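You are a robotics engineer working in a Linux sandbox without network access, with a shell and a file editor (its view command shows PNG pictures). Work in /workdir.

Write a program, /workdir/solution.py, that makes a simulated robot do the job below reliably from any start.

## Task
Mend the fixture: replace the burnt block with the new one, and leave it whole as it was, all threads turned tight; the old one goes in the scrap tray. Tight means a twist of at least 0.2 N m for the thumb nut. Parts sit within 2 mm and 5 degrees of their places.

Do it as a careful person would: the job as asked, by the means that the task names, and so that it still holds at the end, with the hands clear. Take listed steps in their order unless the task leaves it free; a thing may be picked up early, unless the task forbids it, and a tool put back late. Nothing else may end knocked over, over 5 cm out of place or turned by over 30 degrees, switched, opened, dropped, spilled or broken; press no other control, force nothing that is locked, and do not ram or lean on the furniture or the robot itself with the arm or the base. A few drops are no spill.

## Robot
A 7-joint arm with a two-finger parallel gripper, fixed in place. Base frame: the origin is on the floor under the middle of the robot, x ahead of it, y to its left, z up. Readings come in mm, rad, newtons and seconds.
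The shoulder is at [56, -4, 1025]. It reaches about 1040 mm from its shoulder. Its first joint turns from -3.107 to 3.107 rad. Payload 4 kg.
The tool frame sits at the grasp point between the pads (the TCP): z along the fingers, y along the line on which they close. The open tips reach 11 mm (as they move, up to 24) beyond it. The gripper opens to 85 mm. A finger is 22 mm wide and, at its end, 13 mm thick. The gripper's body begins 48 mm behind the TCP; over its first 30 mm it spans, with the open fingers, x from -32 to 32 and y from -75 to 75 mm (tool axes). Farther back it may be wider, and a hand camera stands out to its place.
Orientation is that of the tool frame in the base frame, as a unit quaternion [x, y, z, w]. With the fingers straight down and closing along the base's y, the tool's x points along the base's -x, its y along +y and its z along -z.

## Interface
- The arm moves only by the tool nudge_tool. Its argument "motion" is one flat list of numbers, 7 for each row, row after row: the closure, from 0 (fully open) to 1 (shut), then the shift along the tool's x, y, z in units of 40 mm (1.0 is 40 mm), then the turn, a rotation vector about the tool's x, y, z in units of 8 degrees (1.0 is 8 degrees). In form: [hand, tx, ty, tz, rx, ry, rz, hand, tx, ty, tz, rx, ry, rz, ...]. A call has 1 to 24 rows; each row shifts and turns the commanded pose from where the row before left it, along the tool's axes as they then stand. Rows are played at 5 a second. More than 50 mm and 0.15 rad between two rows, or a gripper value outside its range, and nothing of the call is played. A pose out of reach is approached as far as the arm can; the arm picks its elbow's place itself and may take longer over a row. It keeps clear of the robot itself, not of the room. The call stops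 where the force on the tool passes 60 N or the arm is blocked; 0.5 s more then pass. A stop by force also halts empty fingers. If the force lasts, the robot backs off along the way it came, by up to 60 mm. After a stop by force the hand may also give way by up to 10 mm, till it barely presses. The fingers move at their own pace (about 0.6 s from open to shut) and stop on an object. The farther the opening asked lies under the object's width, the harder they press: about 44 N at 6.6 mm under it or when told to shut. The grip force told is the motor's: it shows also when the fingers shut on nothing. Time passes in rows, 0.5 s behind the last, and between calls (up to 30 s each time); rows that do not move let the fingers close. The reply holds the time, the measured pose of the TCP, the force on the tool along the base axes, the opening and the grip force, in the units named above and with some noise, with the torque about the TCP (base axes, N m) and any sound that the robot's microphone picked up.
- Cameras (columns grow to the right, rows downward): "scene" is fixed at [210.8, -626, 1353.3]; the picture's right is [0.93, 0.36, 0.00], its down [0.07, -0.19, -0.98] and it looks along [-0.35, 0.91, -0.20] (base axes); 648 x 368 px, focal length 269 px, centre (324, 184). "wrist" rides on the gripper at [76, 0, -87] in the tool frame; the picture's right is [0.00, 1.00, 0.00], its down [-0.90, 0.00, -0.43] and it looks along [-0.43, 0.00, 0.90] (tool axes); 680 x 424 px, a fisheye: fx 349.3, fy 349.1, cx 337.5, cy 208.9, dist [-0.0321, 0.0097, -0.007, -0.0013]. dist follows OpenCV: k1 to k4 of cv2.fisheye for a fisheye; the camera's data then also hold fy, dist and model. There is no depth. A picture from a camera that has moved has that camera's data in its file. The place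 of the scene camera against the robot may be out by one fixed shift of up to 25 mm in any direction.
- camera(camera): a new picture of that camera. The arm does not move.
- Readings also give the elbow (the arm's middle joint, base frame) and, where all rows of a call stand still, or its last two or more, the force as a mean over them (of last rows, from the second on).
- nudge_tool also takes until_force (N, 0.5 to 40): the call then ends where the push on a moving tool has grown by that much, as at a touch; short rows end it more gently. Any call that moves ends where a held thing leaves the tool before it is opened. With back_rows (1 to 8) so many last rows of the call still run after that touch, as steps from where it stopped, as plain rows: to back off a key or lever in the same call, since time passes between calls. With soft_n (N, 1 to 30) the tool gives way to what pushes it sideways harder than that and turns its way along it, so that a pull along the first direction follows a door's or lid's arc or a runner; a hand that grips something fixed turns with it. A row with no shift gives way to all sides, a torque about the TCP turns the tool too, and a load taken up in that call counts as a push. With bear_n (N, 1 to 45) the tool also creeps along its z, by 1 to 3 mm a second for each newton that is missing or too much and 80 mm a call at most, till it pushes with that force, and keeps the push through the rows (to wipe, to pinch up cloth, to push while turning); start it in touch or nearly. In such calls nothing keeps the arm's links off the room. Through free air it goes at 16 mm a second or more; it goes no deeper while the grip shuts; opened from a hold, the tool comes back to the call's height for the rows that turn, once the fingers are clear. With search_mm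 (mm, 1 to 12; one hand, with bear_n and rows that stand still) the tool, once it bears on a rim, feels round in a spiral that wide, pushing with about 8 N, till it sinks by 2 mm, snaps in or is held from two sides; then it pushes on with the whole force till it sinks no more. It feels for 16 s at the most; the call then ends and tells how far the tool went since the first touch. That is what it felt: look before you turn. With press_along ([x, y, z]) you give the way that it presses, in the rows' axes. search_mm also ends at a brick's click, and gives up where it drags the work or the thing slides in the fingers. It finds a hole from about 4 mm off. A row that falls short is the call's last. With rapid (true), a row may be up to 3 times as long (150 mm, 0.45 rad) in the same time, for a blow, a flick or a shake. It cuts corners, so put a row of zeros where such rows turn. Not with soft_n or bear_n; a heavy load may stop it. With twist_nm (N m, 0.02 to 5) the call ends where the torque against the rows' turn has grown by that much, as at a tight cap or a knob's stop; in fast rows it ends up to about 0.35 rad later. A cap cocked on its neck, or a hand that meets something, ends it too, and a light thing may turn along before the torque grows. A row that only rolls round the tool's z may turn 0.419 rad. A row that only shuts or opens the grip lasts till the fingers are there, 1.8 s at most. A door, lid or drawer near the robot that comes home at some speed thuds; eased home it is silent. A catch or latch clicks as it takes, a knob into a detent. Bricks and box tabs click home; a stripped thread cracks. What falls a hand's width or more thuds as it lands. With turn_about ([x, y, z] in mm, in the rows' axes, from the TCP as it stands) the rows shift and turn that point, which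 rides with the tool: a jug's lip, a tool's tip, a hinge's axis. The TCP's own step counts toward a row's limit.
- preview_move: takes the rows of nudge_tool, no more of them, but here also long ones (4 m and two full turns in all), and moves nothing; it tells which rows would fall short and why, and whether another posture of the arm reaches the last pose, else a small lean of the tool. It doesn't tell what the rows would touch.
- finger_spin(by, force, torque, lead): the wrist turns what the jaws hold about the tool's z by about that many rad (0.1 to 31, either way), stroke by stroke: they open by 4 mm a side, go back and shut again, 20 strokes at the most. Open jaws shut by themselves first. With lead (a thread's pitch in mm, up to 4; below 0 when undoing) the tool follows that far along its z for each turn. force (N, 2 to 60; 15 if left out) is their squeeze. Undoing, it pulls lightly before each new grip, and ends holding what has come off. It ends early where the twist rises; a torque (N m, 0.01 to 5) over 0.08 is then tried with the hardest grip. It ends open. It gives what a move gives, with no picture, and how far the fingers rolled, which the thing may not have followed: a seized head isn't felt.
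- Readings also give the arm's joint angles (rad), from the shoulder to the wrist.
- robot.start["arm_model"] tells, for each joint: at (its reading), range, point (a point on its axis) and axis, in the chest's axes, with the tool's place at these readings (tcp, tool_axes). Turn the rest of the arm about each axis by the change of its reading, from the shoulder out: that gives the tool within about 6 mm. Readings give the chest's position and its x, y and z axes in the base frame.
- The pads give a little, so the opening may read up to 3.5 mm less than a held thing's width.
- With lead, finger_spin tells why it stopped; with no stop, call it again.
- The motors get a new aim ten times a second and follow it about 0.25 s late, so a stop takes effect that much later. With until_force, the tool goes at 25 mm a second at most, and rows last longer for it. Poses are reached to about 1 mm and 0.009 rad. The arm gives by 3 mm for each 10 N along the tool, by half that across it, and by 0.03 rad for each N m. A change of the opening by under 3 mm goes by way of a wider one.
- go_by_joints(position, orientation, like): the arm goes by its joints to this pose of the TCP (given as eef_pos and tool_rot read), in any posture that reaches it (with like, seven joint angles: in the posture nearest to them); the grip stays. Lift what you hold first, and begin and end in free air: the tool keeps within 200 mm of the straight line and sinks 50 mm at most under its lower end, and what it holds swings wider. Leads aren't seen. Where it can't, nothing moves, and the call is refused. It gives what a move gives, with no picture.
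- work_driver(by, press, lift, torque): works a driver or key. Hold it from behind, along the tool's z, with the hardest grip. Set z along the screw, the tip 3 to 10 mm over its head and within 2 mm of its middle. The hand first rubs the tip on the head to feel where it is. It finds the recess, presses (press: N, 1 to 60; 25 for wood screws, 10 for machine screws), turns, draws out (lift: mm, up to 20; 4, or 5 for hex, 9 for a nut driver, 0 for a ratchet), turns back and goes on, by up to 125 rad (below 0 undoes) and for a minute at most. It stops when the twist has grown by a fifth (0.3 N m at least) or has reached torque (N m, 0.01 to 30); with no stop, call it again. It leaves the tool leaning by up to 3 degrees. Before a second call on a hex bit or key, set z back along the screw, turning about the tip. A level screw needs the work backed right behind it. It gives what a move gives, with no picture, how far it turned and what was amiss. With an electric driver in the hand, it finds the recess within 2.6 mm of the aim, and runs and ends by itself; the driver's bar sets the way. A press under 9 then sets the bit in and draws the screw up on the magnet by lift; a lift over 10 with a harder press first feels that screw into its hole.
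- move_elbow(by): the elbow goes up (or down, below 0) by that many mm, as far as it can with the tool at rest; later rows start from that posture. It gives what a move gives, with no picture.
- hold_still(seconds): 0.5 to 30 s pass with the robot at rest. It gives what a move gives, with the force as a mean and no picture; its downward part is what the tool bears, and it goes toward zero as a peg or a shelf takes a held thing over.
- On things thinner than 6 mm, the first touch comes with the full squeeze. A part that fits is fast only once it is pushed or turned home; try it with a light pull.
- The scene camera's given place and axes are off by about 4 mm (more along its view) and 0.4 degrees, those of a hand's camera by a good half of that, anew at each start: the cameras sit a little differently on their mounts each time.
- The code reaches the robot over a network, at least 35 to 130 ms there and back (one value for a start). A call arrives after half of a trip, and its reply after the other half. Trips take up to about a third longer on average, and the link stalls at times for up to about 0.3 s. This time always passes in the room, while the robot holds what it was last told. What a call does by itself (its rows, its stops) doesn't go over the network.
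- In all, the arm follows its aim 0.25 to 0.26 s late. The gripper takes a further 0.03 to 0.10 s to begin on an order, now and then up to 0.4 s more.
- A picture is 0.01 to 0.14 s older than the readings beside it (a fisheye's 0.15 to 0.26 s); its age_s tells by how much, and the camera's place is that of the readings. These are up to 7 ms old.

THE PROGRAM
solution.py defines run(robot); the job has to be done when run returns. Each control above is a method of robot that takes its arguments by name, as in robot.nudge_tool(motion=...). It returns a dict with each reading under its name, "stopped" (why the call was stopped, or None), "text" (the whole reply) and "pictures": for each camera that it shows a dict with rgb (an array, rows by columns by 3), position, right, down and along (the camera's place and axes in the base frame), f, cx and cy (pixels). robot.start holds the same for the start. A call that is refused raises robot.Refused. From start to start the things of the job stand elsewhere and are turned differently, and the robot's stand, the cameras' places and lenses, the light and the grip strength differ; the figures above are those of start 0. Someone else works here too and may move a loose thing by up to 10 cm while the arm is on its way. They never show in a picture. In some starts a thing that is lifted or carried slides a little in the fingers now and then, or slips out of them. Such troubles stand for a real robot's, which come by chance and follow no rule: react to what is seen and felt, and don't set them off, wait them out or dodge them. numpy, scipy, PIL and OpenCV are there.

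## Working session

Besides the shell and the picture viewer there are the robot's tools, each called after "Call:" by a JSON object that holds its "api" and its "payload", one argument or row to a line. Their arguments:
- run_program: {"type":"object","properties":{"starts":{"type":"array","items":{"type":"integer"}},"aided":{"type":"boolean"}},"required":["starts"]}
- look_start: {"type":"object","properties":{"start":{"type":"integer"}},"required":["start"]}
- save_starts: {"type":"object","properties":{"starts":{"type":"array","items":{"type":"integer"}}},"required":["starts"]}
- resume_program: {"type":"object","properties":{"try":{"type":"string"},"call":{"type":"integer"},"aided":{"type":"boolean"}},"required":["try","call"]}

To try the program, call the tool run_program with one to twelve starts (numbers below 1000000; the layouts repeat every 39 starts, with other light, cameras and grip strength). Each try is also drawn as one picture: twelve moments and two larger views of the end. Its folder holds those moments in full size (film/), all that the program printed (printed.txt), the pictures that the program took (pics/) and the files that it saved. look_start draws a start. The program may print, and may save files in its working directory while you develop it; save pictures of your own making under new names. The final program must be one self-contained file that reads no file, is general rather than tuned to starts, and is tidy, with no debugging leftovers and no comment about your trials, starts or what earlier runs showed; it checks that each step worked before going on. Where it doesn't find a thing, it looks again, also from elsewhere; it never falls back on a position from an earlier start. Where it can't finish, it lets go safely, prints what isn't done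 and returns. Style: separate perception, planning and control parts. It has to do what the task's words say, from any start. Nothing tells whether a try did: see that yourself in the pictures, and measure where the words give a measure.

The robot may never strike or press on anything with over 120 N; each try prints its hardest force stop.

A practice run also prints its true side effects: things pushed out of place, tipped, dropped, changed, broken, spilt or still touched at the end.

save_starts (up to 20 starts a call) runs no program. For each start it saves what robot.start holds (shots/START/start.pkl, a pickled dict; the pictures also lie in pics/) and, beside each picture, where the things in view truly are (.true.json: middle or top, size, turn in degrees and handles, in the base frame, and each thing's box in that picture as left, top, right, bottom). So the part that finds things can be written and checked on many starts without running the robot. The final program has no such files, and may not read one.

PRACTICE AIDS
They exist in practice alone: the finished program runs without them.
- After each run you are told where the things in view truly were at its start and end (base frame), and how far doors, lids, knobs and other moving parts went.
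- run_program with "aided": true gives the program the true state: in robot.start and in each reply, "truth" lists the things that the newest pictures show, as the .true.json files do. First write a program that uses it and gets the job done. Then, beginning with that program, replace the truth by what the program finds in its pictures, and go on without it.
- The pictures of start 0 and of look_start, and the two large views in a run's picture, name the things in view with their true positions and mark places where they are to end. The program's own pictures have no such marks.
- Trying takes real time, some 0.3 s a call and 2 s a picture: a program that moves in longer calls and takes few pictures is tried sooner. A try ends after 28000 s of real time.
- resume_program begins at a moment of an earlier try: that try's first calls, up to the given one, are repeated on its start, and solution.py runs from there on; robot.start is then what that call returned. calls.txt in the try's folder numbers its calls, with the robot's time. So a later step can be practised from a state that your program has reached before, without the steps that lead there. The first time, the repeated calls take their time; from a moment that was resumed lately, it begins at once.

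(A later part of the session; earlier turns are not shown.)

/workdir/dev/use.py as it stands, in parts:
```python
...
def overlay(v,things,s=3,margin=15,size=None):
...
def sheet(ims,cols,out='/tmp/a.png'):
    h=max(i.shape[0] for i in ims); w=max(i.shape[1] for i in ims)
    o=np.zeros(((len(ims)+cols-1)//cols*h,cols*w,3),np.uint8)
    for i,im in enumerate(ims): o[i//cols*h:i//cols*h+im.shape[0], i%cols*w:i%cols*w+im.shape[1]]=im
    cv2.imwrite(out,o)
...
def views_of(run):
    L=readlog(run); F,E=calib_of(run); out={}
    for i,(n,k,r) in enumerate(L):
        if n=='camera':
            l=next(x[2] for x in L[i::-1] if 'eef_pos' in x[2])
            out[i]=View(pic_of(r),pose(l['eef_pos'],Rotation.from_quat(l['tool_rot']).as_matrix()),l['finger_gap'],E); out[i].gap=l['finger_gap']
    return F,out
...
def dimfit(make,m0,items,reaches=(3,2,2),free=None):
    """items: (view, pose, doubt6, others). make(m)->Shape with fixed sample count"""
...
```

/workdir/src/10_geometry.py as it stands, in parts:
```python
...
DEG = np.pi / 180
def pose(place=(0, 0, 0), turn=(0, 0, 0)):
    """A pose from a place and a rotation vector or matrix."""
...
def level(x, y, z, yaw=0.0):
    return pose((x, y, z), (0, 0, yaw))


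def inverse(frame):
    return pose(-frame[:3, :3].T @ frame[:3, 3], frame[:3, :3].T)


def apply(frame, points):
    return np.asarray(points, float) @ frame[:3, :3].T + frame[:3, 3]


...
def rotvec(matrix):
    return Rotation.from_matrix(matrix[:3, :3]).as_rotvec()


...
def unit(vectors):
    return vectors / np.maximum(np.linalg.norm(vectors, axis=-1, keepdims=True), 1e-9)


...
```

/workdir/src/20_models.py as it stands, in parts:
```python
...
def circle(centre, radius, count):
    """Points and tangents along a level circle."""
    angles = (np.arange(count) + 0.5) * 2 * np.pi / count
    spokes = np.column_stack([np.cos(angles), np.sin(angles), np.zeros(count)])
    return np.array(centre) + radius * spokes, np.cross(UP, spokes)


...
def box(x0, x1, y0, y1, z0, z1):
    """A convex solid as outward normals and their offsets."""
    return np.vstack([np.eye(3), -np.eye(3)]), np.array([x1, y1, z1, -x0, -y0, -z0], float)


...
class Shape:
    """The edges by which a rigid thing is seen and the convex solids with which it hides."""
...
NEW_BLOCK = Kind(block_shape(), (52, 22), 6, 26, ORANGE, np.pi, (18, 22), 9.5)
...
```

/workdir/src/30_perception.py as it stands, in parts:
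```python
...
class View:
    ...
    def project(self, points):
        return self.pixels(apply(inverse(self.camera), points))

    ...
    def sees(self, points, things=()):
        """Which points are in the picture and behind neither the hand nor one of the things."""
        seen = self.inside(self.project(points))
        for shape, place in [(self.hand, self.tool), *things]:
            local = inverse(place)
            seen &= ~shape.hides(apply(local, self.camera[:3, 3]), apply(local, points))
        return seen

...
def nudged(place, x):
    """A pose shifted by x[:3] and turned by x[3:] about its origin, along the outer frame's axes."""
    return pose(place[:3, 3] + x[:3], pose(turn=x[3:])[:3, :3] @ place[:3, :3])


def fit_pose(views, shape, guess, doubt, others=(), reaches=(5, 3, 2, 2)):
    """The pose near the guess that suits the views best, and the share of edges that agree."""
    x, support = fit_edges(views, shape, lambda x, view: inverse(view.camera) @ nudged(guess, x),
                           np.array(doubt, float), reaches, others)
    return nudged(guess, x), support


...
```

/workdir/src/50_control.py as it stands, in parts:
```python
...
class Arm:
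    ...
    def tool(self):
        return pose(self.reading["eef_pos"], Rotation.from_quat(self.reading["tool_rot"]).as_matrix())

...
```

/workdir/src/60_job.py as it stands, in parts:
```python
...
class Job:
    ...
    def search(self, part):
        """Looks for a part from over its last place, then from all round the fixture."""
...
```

View /tmp/a.png

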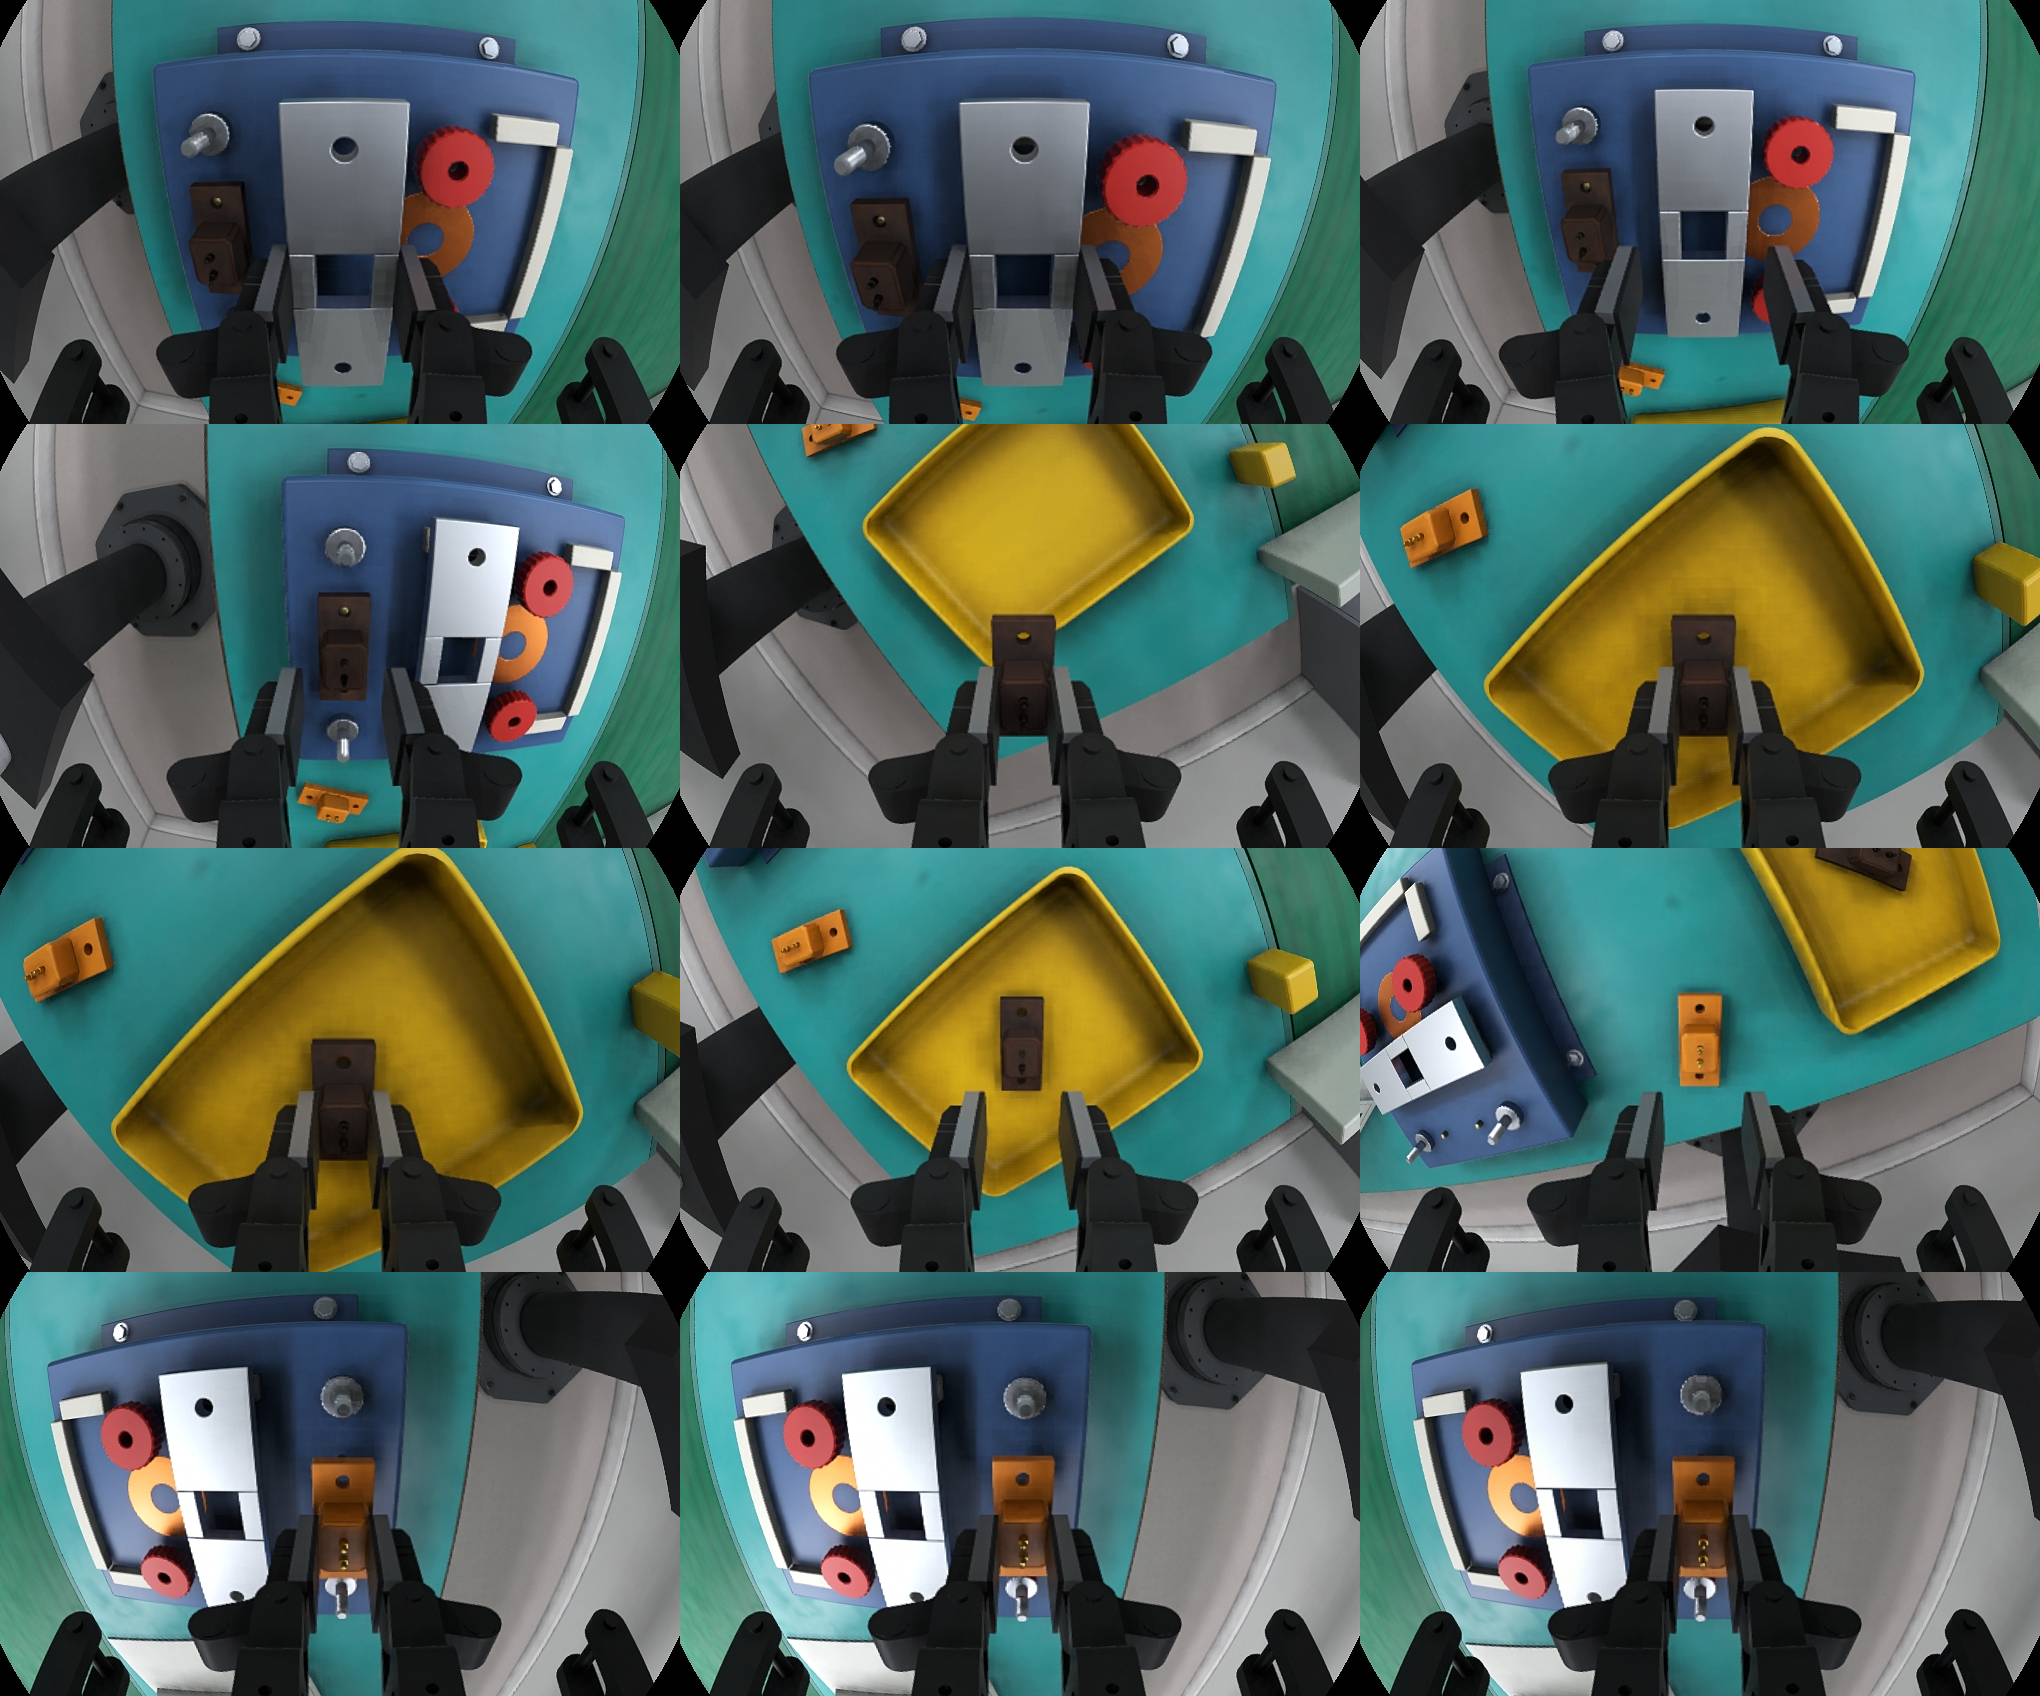

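```bash
cd /workdir && cat >> dev/use.py <<'E'
def crop(v,p,r=70,s=4):
    uv=v.project(np.array([p]))[0]; x,y=np.clip(uv.astype(int),-100,780)
    im=v.rgb[...,::-1].astype(np.uint8); im=cv2.copyMakeBorder(im,500,500,500,500,cv2.BORDER_CONSTANT)
    return cv2.resize(im[y+500-r:y+500+r,x+500-r:x+500+r],None,fx=s,fy=s,interpolation=cv2.INTER_CUBIC)
E
cat > /tmp/q.py <<'E'
exec(open('dev/use.py').read())
F,V=views_of('013_start48')
B=F@level(152.6,-6.8,-35,71.3*DEG)
ims=[crop(V[189],F[:3,3],50,6),crop(V[189],apply(B,(0,0,10)),50,6),crop(V[181],apply(B,(0,0,10)),50,6),crop(V[177],apply(B,(0,0,10)),50,6),crop(V[163],apply(F,(0,0,10)),60,5),crop(V[185],apply(B,(0,0,10)),50,6)]
sheet(ims,3)
E
python3 /tmp/q.py
```

```text
(no output)
```

View /tmp/a.png

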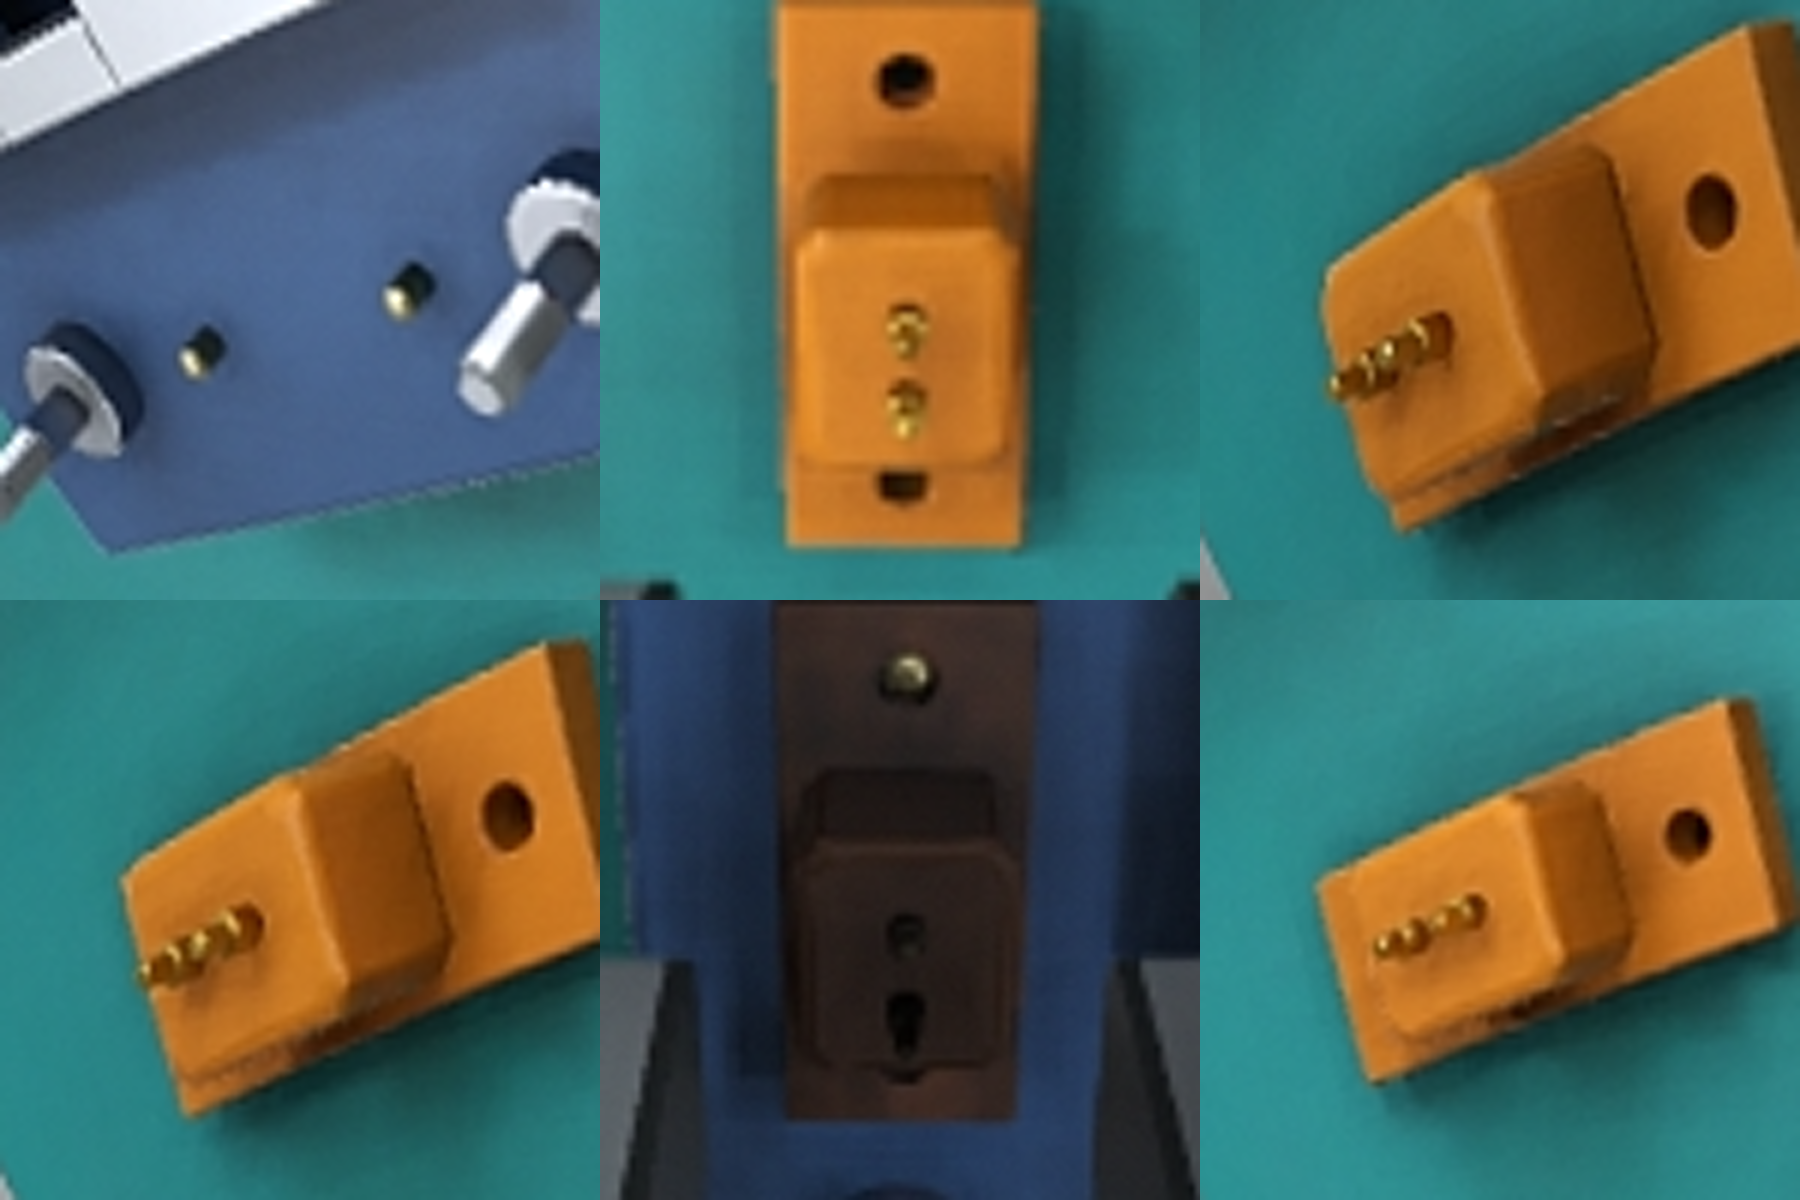

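```bash
cd /workdir && cat > /tmp/q.py <<'E'
exec(open('dev/use.py').read())
ims=[]
for run in ['013_start48','013_start35','013_start40']:
    F,V=views_of(run)
    for l in open(f'runs/{run}/notes.txt'):
        m=re.match(r'\[(\d+)\] grip new block (\S+) \[(.*?)\]',l)
        if m and len(ims)<6:
            c=int(m[1]); g=np.array(m[3].split(),float); v=V[c]
            P=v.tool@pose(g,(np.pi,0,0))
            if run.endswith('48') and c>200: continue
            ims+= [overlay(v,[(NEW_BLOCK.shape,P)],6,18)]
            im=cv2.resize(v.rgb[...,::-1].astype(np.uint8),None,fx=6,fy=6,interpolation=cv2.INTER_CUBIC)
            a=v.project(apply(P,NEW_BLOCK.shape.points)); lo=a.min(0)-18; hi=a.max(0)+18
            ims+=[im[int(lo[1]*6):int(hi[1]*6),int(lo[0]*6):int(hi[0]*6)]]
sheet(ims[0::2]+ims[1::2],3)
E
python3 /tmp/q.py; cat runs/013_start48/printed.txt | cut -c1-400; python3 - <<'E'
import pickle,glob,json
print(open(glob.glob('/workdir/shots/9/pics/*wrist*.true.json')[0]).read()[:3000])
E
```

```text
Stopped: the new block could not be put in its place. Not done: put the new block on its pins; put the clamp plate back; screw on the left thumb nut; screw on the right thumb nut; tighten the left thumb nut; tighten the right thumb nut; confirm that all parts are in their places.
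{"time_s": 0.0, "things": [{"name": "new block", "centre": [382.0, 349.0, 763.0], "size": [52.0, 22.0, 26.0], "yaw": -154.0, "tilt": 0, "foot_top_z": [750.0, 776.0], "box": [351, 126, 385, 172]}, {"name": "clamp plate", "centre": [278.0, 462.0, 795.0], "size": [120.0, 36.0, 8.0], "yaw": -45.0, "tilt": 0, "foot_top_z": [791.0, 799.0], "box": [419, 18, 520, 125]}, {"name": "thumb nut", "centre": [245.0, 494.0, 807.0], "size": [27.0, 27.0, 17.0], "yaw": -45.0, "tilt": 0, "foot_top_z": [799.0, 816.0], "box": [493, 34, 523, 64]}, {"name": "thumb nut", "centre": [310.0, 429.0, 807.0], "size": [27.0, 27.0, 17.0], "yaw": -45.0, "tilt": 0, "foot_top_z": [799.0, 816.0], "box": [436, 88, 465, 117]}, {"name": "burnt block", "centre": [278.0, 462.0, 798.0], "size": [52.0, 22.0, 26.0], "yaw": -45.0, "tilt": 0, "foot_top_z": [785.0, 811.0], "box": [462, 60, 490, 88]}, {"name": "scrap tray", "top": [514.0, 322.0, 754.0], "size": [114.0, 144.0], "yaw": -34.0}, {"name": "scrap tray", "centre": [514.0, 322.0, 765.0], "size": [120.0, 150.0, 30.0], "yaw": -34.0, "tilt": 0, "foot_top_z": [750.0, 780.0], "box": [276, 184, 415, 303]}]}
```

View /tmp/a.png

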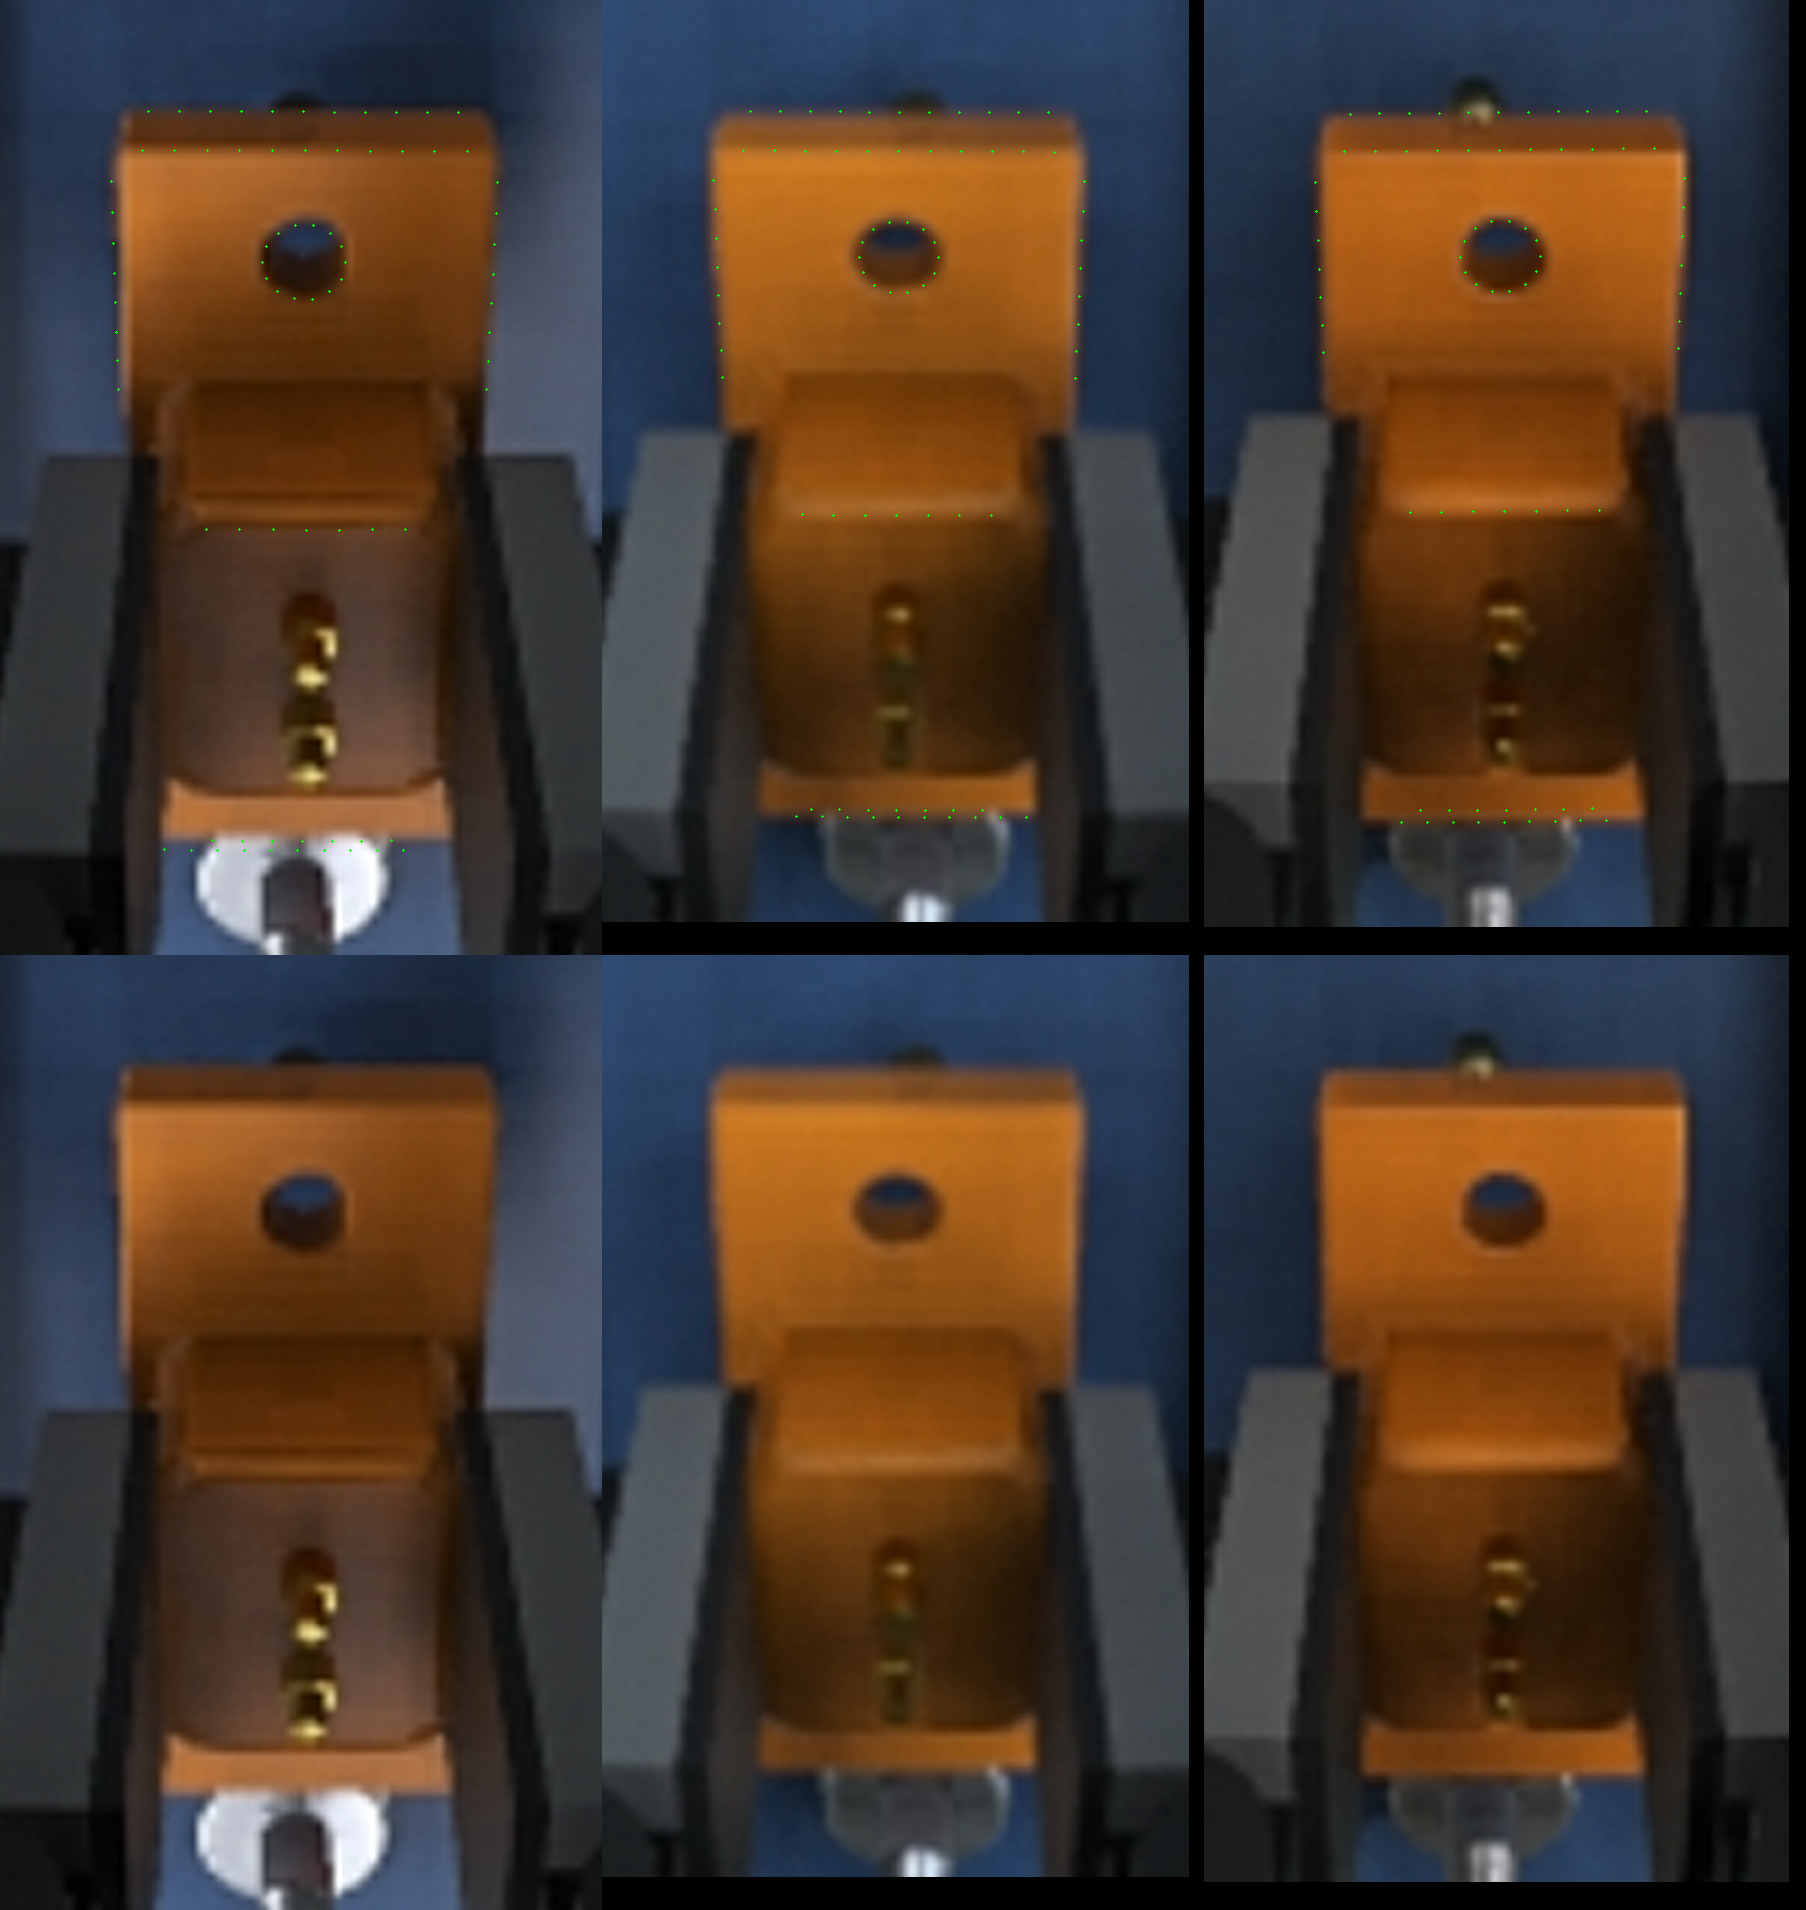

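```bash
cd /workdir && for r in runs/013_*; do echo $r; grep -E "calibrated|grip |lowered|felt|hover" $r/notes.txt | head -34 | cut -c1-150 | grep -vE "hover" | sed 's/thumb //' ; done | head -170
```

```text
runs/013_start35
[32] calibrated 0.99 [277.53 461.29 784.68] -44.92 [ 1.12 -0.76  1.88] [-0.01 -0.02 -0.28]
[81] grip left nut 0.94 [ 0.23  0.16 29.7 ] [ 0.13  0.16 -0.11] [ 0.05 -0.14  0.  ]
[83] lowered (-35.9,88.5,1.5 yaw -90.1 tilt 0.1) [0.3, -0.2, 1.1]
[134] grip right nut 0.94 [ 0.01  0.1  29.16] [ 0.14  0.1  -0.15] [ 0.07  0.05 -0.  ]
[136] lowered (36.0,88.0,0.4 yaw -90.1 tilt 0.3) [1.0, -0.1, 0.0]
[156] grip clamp plate 0.94 [-0.07  0.13 20.99] [-0.17  0.13  0.26] [ 0.01 -0.04  0.33]
[158] lowered (0.4,49.7,6.7 yaw 0.3 tilt 0.2) [-0.6, -1.1, 1.2]
[190] grip burnt block 0.92 [-0.65  0.38 33.  ] [-1.18  0.38  0.09] [0.   0.17 0.06]
[192] lowered (312.3,84.6,-30.9 yaw 107.5 tilt 0.2) [0.3, 0.3, 1.8]
[215] grip new block 0.96 [ 0.   -0.41 33.82] [ 0.26 -0.41 -0.11] [-0.    0.09 -0.25]
[225] lowered (-0.2,0.1,0.2 yaw -179.8 tilt 0.3) [0.9, 0.3, 0.7]
[247] grip clamp plate 0.92 [-0.97 -0.19 21.49] [-0.46 -0.19  0.04] [ 0.   -0.59 -0.04]
[251] lowered (-0.6,-0.3,14.6 yaw -0.2 tilt 0.1) [0.2, 1.0, -1.2]
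[252] felt (-0.2,0.1,5.9 yaw -0.1 tilt 0.1) [0.5, 0.3, 0.3]
[253] lowered (-0.2,0.1,5.9 yaw 0.0 tilt 0.1) [0.7, -0.3, 0.9]
[272] grip left nut 0.71 [-0.46 -0.54 30.92] [-0.56 -0.54 -0.  ] [-0.06 -0.16 -0.  ]
[277] lowered (-45.6,0.1,19.9 yaw -90.1 tilt 0.3) [-0.1, 0.0, -0.3]
[337] grip right nut 0.71 [-0.87 -0.18 29.61] [-0.01 -0.18  0.01] [0.02 0.13 0.  ]
[342] lowered (45.9,0.4,19.9 yaw -90.1 tilt 0.2) [0.2, 0.5, -0.5]
runs/013_start40
[31] calibrated 0.99 [207.28 533.46 785.11] -45.44 [-1.25  1.55  0.66] [-0.2   0.04  0.56]
[75] grip left nut 0.91 [ 0.39 -0.24 29.68] [ 0.14 -0.24 -0.1 ] [-0.03  0.33 -0.  ]
[77] lowered (-35.1,88.4,0.4 yaw -89.7 tilt 0.2) [-0.2, -1.2, -0.9]
[131] grip right nut 0.90 [ 0.39  0.   31.2 ] [ 0.31  0.   -0.08] [ 0.01  0.46 -0.  ]
[133] lowered (35.3,87.7,0.3 yaw -89.9 tilt 0.3) [-0.1, -0.9, 0.7]
[152] grip clamp plate 0.95 [-0.34  0.15 21.3 ] [ 0.23  0.15 -0.03] [ 0.   -0.36  0.44]
[154] lowered (-0.5,49.4,7.0 yaw -0.1 tilt 0.6) [-0.9, 0.0, -0.4]
[179] grip burnt block 0.74 [ 0.93  0.38 33.38] [0.8  0.38 0.1 ] [ 0.01  0.03 -0.02]
[181] lowered (293.7,44.5,-31.1 yaw 149.4 tilt 0.2) [-0.8, -0.9, 0.6]
[202] grip new block 0.89 [-0.23  0.12 33.14] [-0.19  0.12  0.03] [-0.01  0.48  0.3 ]
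[212] lowered (0.2,-0.1,5.2 yaw 179.9 tilt 0.0) [-0.5, -0.6, -0.1]
[213] felt (0.7,-0.8,0.1 yaw -179.5 tilt 1.1) [-0.8, 1.3, 0.9]
[214] lowered (0.7,-0.8,0.1 yaw -179.5 tilt 1.1) [0.2, 0.7, 0.0]
[236] grip clamp plate 0.93 [ 0.12  0.57 20.72] [-0.05  0.57  0.11] [ 0.02 -0.68  0.36]
[244] lowered (0.3,-0.2,13.4 yaw 0.2 tilt 0.2) [-0.3, -0.8, -1.0]
[245] felt (1.0,-0.1,5.0 yaw -1.6 tilt 0.6) [5.6, -0.4, 5.8]
[246] lowered (0.9,-0.1,5.0 yaw -1.6 tilt 0.7) [1.3, 0.9, 0.1]
[265] grip left nut 0.81 [-0.35  0.4  30.42] [-0.15  0.4   0.01] [ 0.08 -0.37  0.  ]
[272] lowered (-45.8,0.1,25.0 yaw -79.9 tilt 0.3) [-0.4, -0.7, 0.1]
[273] felt (-45.8,-0.7,19.7 yaw -80.0 tilt 0.3) [-1.1, 0.2, 0.5]
[274] lowered (-45.8,-0.7,19.7 yaw -80.0 tilt 0.3) [-0.4, 0.5, 0.0]
[342] grip right nut 0.83 [-0.46  0.2  29.49] [-0.58  0.2  -0.07] [ 0.05 -0.28  0.  ]
[347] lowered (47.1,-0.2,19.8 yaw -90.0 tilt 0.3) [0.8, 0.6, 0.1]
runs/013_start42
[37] calibrated 0.99 [312.76 497.29 784.56] -44.85 [ 2.25 -2.4   0.37] [-0.09  0.09 -0.  ]
[88] grip left nut 0.97 [ 0.72  0.4  29.43] [ 0.17  0.4  -0.11] [ 0.03  0.26 -0.  ]
[90] lowered (-35.2,88.0,1.7 yaw -89.8 tilt 0.3) [0.1, -0.7, 0.1]
[150] grip right nut 1.00 [ 0.93  0.14 29.66] [ 0.7   0.14 -0.08] [ 0.03 -0.06  0.  ]
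[152] lowered (36.8,88.7,0.5 yaw -90.4 tilt 0.2) [0.2, 0.3, 0.3]
[173] grip clamp plate 0.90 [-0.28 -0.26 20.77] [-0.49 -0.26 -0.3 ] [-0.04 -0.13 -0.08]
[175] lowered (-0.2,49.5,7.6 yaw 0.0 tilt 0.2) [-1.2, 0.0, -0.1]
[210] grip burnt block 0.52 [ 1.61 -0.68 33.14] [ 1.11 -0.68  0.32] [-0.02  2.11 -0.26]
[212] lowered (321.9,109.6,-30.0 yaw -73.7 tilt 0.2) [-0.6, -0.4, 0.4]
[238] grip new block 0.99 [-0.04 -0.46 32.64] [-0.74 -0.46 -0.18] [-0.01  0.19 -0.24]
[243] lowered (0.7,0.0,-0.3 yaw -179.9 tilt 0.2) [-0.9, -0.6, 0.9]
[268] grip clamp plate 0.86 [ 0.64 -0.37 21.05] [-0.31 -0.37 -0.21] [ 0.02  0.16 -0.14]
[278] lowered (-0.3,0.4,24.9 yaw -0.2 tilt 0.2) [0.0, -0.6, -1.7]
[279] felt (0.9,-0.5,6.0 yaw -0.0 tilt 0.6) [1.1, 0.2, 0.0]
[280] lowered (0.9,-0.5,6.0 yaw -0.0 tilt 0.6) [0.4, 0.5, 0.2]
[299] grip left nut 0.77 [-0.59 -0.12 31.03] [-1.   -0.12  0.01] [ 0.03 -0.21  0.  ]
[309] lowered (-46.2,0.1,25.0 yaw -89.9 tilt 0.0) [1.3, -0.8, 0.3]
[310] felt (-45.6,0.3,19.6 yaw -89.8 tilt 0.1) [0.4, 0.2, -0.1]
[311] lowered (-45.6,0.3,19.6 yaw -89.8 tilt 0.1) [0.6, -1.2, 0.2]
[372] grip right nut 0.78 [-0.71  0.04 30.38] [-0.76  0.04  0.01] [ 0.02  0.3  -0.  ]
[382] lowered (46.3,0.2,20.1 yaw -89.9 tilt 0.2) [0.0, -0.2, 0.9]
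runs/013_start44
[29] calibrated 0.99 [278.08 603.37 784.66] -45.28 [-0.67  0.16  1.21] [-0.2   0.04  0.26]
[73] grip left nut 0.84 [ 0.08 -0.36 29.65] [ 0.12 -0.36 -0.08] [-0.01  0.43  0.  ]
[75] lowered (-35.1,88.0,0.6 yaw -90.0 tilt 2.8) [0.4, 0.0, 0.0]
[127] grip right nut 0.84 [-0.2  -0.34 29.84] [-0.28 -0.34 -0.1 ] [-0.04  0.49  0.  ]
[129] lowered (37.0,88.2,0.3 yaw -90.0 tilt 0.3) [0.2, -0.7, 1.2]
[150] grip clamp plate 0.95 [-0.01 -0.03 20.96] [ 0.04 -0.03 -0.01] [-0.   -0.14  0.2 ]
[152] lowered (0.6,49.8,7.4 yaw 0.1 tilt 0.2) [-0.9, -0.6, 0.7]
[180] grip burnt block 0.77 [ 0.24  0.17 33.34] [0.13 0.17 0.11] [0.   0.17 0.2 ]
[182] lowered (287.9,126.0,-31.1 yaw -26.4 tilt 0.1) [-0.8, -0.8, 4.0]
[203] grip new block 0.89 [ 0.2   0.4  33.05] [-0.06  0.4  -0.02] [-0.01 -0.17  0.25]
[207] lowered (0.5,-0.1,-0.0 yaw -180.0 tilt 0.3) [0.2, -0.4, 0.7]
[227] grip clamp plate 0.90 [-0.33  0.3  21.33] [-0.59  0.3  -0.47] [ 0.05 -0.72  0.14]
[237] lowered (-0.0,0.1,14.1 yaw 0.1 tilt 0.6) [-0.2, -0.3, 0.7]
[238] felt (0.6,-0.3,6.0 yaw 0.1 tilt 0.7) [0.7, 0.3, 0.8]
[239] lowered (0.6,-0.3,6.0 yaw 0.1 tilt 0.7) [0.7, 0.8, 0.8]
[261] grip left nut 0.86 [-1.21  0.4  29.7 ] [0.28 0.4  0.01] [ 0.08 -0.32  0.01]
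[270] lowered (-45.5,-0.0,19.8 yaw -90.0 tilt 0.1) [0.3, 0.4, -0.2]
[326] grip right nut 0.83 [ 0.12  0.22 29.58] [ 0.11  0.22 -0.  ] [ 0.06 -0.28 -0.  ]
[336] lowered (46.3,0.2,19.9 yaw -89.9 tilt 0.1) [-0.2, 0.5, 0.8]
runs/013_start48
[31] calibrated 0.99 [277.57 461.51 784.57] -44.84 [-2.    0.76  6.73] [ 0.08  0.04 -0.08]
[75] grip left nut 0.88 [ 0.26  0.19 29.74] [ 0.46  0.19 -0.09] [ 0.03  0.38 -0.  ]
[77] lowered (-36.1,87.7,1.5 yaw -90.0 tilt 0.2) [-0.7, -1.3, 1.1]
[129] grip right nut 0.76 [-0.19  0.15 30.26] [-0.11  0.15 -0.16] [ 0.05  0.01 -0.  ]
[131] lowered (35.9,88.0,0.5 yaw -89.9 tilt 0.3) [-0.1, 0.2, -0.1]
[151] grip clamp plate 0.95 [-0.11 -0.24 20.9 ] [-0.34 -0.24 -0.16] [ 0.01 -0.16 -0.3 ]
[153] lowered (0.0,51.0,7.1 yaw -0.0 tilt 0.2) [-0.3, 0.6, -0.4]
[177] grip burnt block 0.80 [-0.31 -0.48 32.73] [-0.41 -0.48 -0.02] [-0.01 -0.5  -0.16]
[179] lowered (265.0,66.0,-30.9 yaw -29.2 tilt 0.1) [-0.3, 0.5, 1.5]
[198] grip new block 0.84 [ 0.34  0.37 33.49] [0.69 0.37 0.23] [ 0.01 -0.76  0.1 ]
[208] lowered (-0.0,0.3,4.6 yaw -0.3 tilt 0.2) [0.5, -0.3, 0.7]
[209] felt (0.5,0.1,4.2 yaw -0.3 tilt 0.7) [-9.0, 4.4, 7.7]
[210] lowered (0.3,0.1,4.3 yaw -0.3 tilt 0.8) [-0.3, -0.7, 0.7]
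[215] grip new block 0.74 [ 1.05  0.05 33.48] [1.4  0.05 0.22] [ 0.02 -2.44 -0.13]
[220] lowered (0.3,0.1,5.0 yaw 0.4 tilt 0.2) [1.5, -1.1, 1.4]
[221] felt (1.2,0.6,4.1 yaw -0.0 tilt 1.8) [1.1, -0.4, 7.3]
[222] lowered (1.1,0.2,4.1 yaw -0.0 tilt 1.8) [1.4, 1.1, -1.2]
[227] grip new block 0.63 [ 1.27  0.17 33.48] [1.62 0.17 0.22] [ 0.01 -1.48  0.08]
[232] lowered (-0.2,-0.1,9.5 yaw 0.1 tilt 0.3) [-0.4, -0.4, 0.3]
[233] felt (1.4,-0.2,3.9 yaw -0.2 tilt 0.5) [-0.2, -0.5, 0.9]
[234] lowered (1.3,-0.1,3.9 yaw -0.2 tilt 0.5) [-0.3, -0.4, 1.2]
[239] grip new block 0.74 [ 1.04  0.5  33.38] [1.39 0.5  0.12] [ 0.02 -2.44  0.2 ]
[249] lowered (0.4,-0.1,4.6 yaw 0.2 tilt 0.2) [0.3, -0.6, 0.7]
[250] felt (1.2,-0.3,3.9 yaw -0.3 tilt 0.6) [0.1, -2.4, 11.8]
[251] lowered (0.7,-0.3,3.9 yaw -0.3 tilt 0.7) [-0.2, 0.3, 0.6]
[256] grip new block 0.65 [ 0.62  0.39 33.47] [0.97 0.39 0.2 ] [ 0.02 -2.42  0.11]
runs/013_start50
[29] calibrated 0.99 [243.08 638.19 784.67] -45.13 [-2.64 -0.01  1.69] [-0.04  0.21  0.02]
[77] grip left nut 0.90 [-1.24 -0.49 29.78] [-1.22 -0.49 -0.05] [-0.03  1.16  0.  ]
[79] lowered (-36.1,88.4,1.0 yaw -90.3 tilt 5.9) [0.1, -1.5, 0.3]
[139] grip right nut 0.88 [-0.98 -0.6  29.57] [-1.08 -0.6  -0.06] [-0.03  0.55 -0.  ]
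[141] lowered (35.3,86.8,0.2 yaw -89.8 tilt 1.0) [0.6, -0.4, 0.5]
[163] grip clamp plate 0.94 [-0.03 -0.04 21.39] [ 0.02 -0.04  0.05] [ 0.02 -0.29  0.11]
[165] lowered (-0.3,51.1,10.1 yaw -0.2 tilt 0.6) [-0.2, -0.1, 1.3]
[208] grip burnt block 0.59 [ 1.68  0.29 33.37] [1.62 0.29 0.25] [0.   0.49 0.19]
[210] lowered (297.6,50.0,-28.4 yaw 147.9 tilt 0.3) [-0.3, 0.3, 0.3]
[233] grip new block 0.91 [ 0.29  0.09 33.26] [-0.03  0.09 -0.09] [-0.   -0.23  0.14]
[243] lowered (-0.1,0.1,-0.0 yaw -179.9 tilt 0.3) [-0.1, -1.1, 1.1]
[265] grip clamp plate 0.92 [-0.89  0.09 21.05] [-0.54  0.09 -0.48] [ 0.02 -0.79  0.17]
[267] lowered (0.2,-0.2,14.5 yaw -0.1 tilt 0.6) [1.7, -0.6, 0.7]
[268] felt (0.3,-0.5,6.4 yaw -0.1 tilt 0.6) [0.9, 0.6, 0.0]
[269] lowered (0.3,-0.5,6.4 yaw -0.1 tilt 0.6) [0.3, -0.6, 0.0]
[293] grip left nut 0.90 [-1.22  0.62 29.76] [-0.71  0.62 -0.03] [ 0.04 -0.56  0.02]
[299] lowered (-45.9,-0.2,20.2 yaw -89.8 tilt 0.3) [0.3, -0.2, -0.2]
[367] grip right nut 0.76 [-0.8   0.01 30.56] [-0.49  0.01 -0.03] [ 0.03 -0.45  0.  ]
[375] lowered (45.2,0.8,26.5 yaw -89.9 tilt 0.2) [0.0, 0.2, 1.6]
[376] felt (46.0,0.6,18.1 yaw -91.5 tilt 1.4) [9.2, 7.4, 6.4]
[377] lowered (46.0,0.6,18.1 yaw -91.7 tilt 1.4) [9.5, 5.8, 8.6]
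```

```bash
cd /workdir && cat > dev/fitblock.py <<'E'
exec(open('dev/use.py').read())
def L(a,b,n):
    a=np.array(a,float); w=np.subtract(b,a); return a+np.linspace(0,1,n+2)[1:-1,None]*w, np.tile(unit(w),(n,1))
names='hl hw top  hl0 hw0 holex holer  bx0 bz0 bxt bzt byt'.split()
def make(m):
    hl,hw,top,hl0,hw0,hx,hr,bx0,bz0,bxt,bzt,byt=m
    e=[]
    for s in (-1,1):
        e+=[L((s*hl,-hw,top),(s*hl,hw,top),10),L((-hl,s*hw,top),(hl,s*hw,top),24)]
        e+=[L((s*hl0,-hw0,0),(s*hl0,hw0,0),10),L((-hl0,s*hw0,0),(hl0,s*hw0,0),24)]
        e+=[circle((s*hx,0,top),hr,14)]
        e+=[L((s*bx0,-7,top),(s*bx0,7,top),7)]
        p,t=L((s*bxt,-7,bzt),(s*bxt,7,bzt),7); e+=[(p,t,np.tile([-s,0,0],(7,1)))]
        p,t=L((-9,s*byt,bzt),(9,s*byt,bzt),7); e+=[(p,t,np.tile([0,-s,0],(7,1)))]
    return Shape(e,[box(-hl+.1,hl-.1,-hw+.1,hw-.1,0,top),box(-10.7,10.7,-8.7,8.7,5,19.7)])
m0=[26,11,6,26,11,19,2.5,11,6,10.7,20,8.7]
items=[];tags=[]
for run in sorted(glob.glob('runs/013_*')):
    run=run[5:]; F,V=views_of(run); txt=open(f'runs/{run}/notes.txt').read()
    pk=re.search(r'\[(\d+)\] pick new block',txt); pc=int(pk[1])
    sp=[m for m in re.finditer(r'\[(\d+)\] spot new block.*?\((-?[\d.]+),(-?[\d.]+),(-?[\d.]+) yaw (-?[\d.]+)',txt) if int(m[1])<pc]
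    c=max(k for k in V if k<pc)
    sh=make(m0); 
    g=F@level(*[float(sp[-1][i]) for i in (2,3,4)],float(sp[-1][5])*DEG); g[2,3]=750
    for k in V:
        if k<=c and V[k].sees(apply(g,sh.points)).mean()>0.9 and np.linalg.norm(V[k].camera[:3,3]-g[:3,3])<270:
            p,s=fit_pose([V[k]],sh,g,(2,2,.2,.002,.002,.03))
            if s>0.6: items.append((V[k],p,(2,2,.3,.002,.002,.03),[])); tags.append((run,k,'rest',round(s,2)))
    for m in re.finditer(r'\[(\d+)\] grip new block (\S+) \[(.*?)\]',txt):
        k=int(m[1]); v=V[k]; P=v.tool@pose(np.array(m[3].split(),float),(np.pi,0,0))
        items.append((v,P,(2,2,2,.02,.02,.02),[])); tags.append((run,k,'held'))
m,X,R=dimfit(make,m0,items)
print(dict(zip(names,m.round(2))))
for t,x,(i,r),it in zip(tags,X,R,items):
    if t[2]=='held':
        g=inverse(it[0].tool)@nudged(it[1],x); print(t,g[:3,3],rotvec(g@pose(turn=(np.pi,0,0)))/DEG,len(r),np.median(np.abs(r)).round(2))
print(len(items))
E
python3 dev/fitblock.py
```

```text
{'hl': np.float64(26.07), 'hw': np.float64(11.0), 'top': np.float64(5.02), 'hl0': np.float64(26.21), 'hw0': np.float64(11.26), 'holex': np.float64(19.11), 'holer': np.float64(2.43), 'bx0': np.float64(10.95), 'bz0': np.float64(6.0), 'bxt': np.float64(10.84), 'bzt': np.float64(18.62), 'byt': np.float64(8.83)}
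('013_start35', 215, 'held') [ 0.15 -0.48 32.76] [ 0.17  0.21 -0.14] 82 0.24
('013_start40', 202, 'held') [-0.25  0.03 32.27] [-0.12  0.6   0.69] 80 0.15
('013_start42', 238, 'held') [ 0.4  -0.54 31.08] [ 0.17  0.46 -0.13] 79 0.18
('013_start44', 203, 'held') [ 0.47  0.4  31.7 ] [-0.44  0.4   0.38] 81 0.21
('013_start48', 198, 'held') [ 0.27  0.53 33.56] [-0.33  0.88 -0.  ] 83 0.29
('013_start48', 215, 'held') [ 0.38  0.45 35.25] [-0.34 -0.61 -0.58] 84 0.41
('013_start48', 227, 'held') [ 0.45  0.61 35.38] [-0.65 -0.37 -0.29] 84 0.4
('013_start48', 239, 'held') [ 0.49  1.02 35.15] [-0.63 -0.16 -0.35] 84 0.33
('013_start48', 256, 'held') [ 0.03  0.85 35.08] [-0.48 -0.43 -0.37] 84 0.23
('013_start48', 266, 'held') [ 0.01  0.62 35.15] [-0.6  -0.49 -0.36] 84 0.31
('013_start50', 233, 'held') [ 0.6  -0.05 31.87] [0.19 0.3  0.51] 74 0.16
39
```

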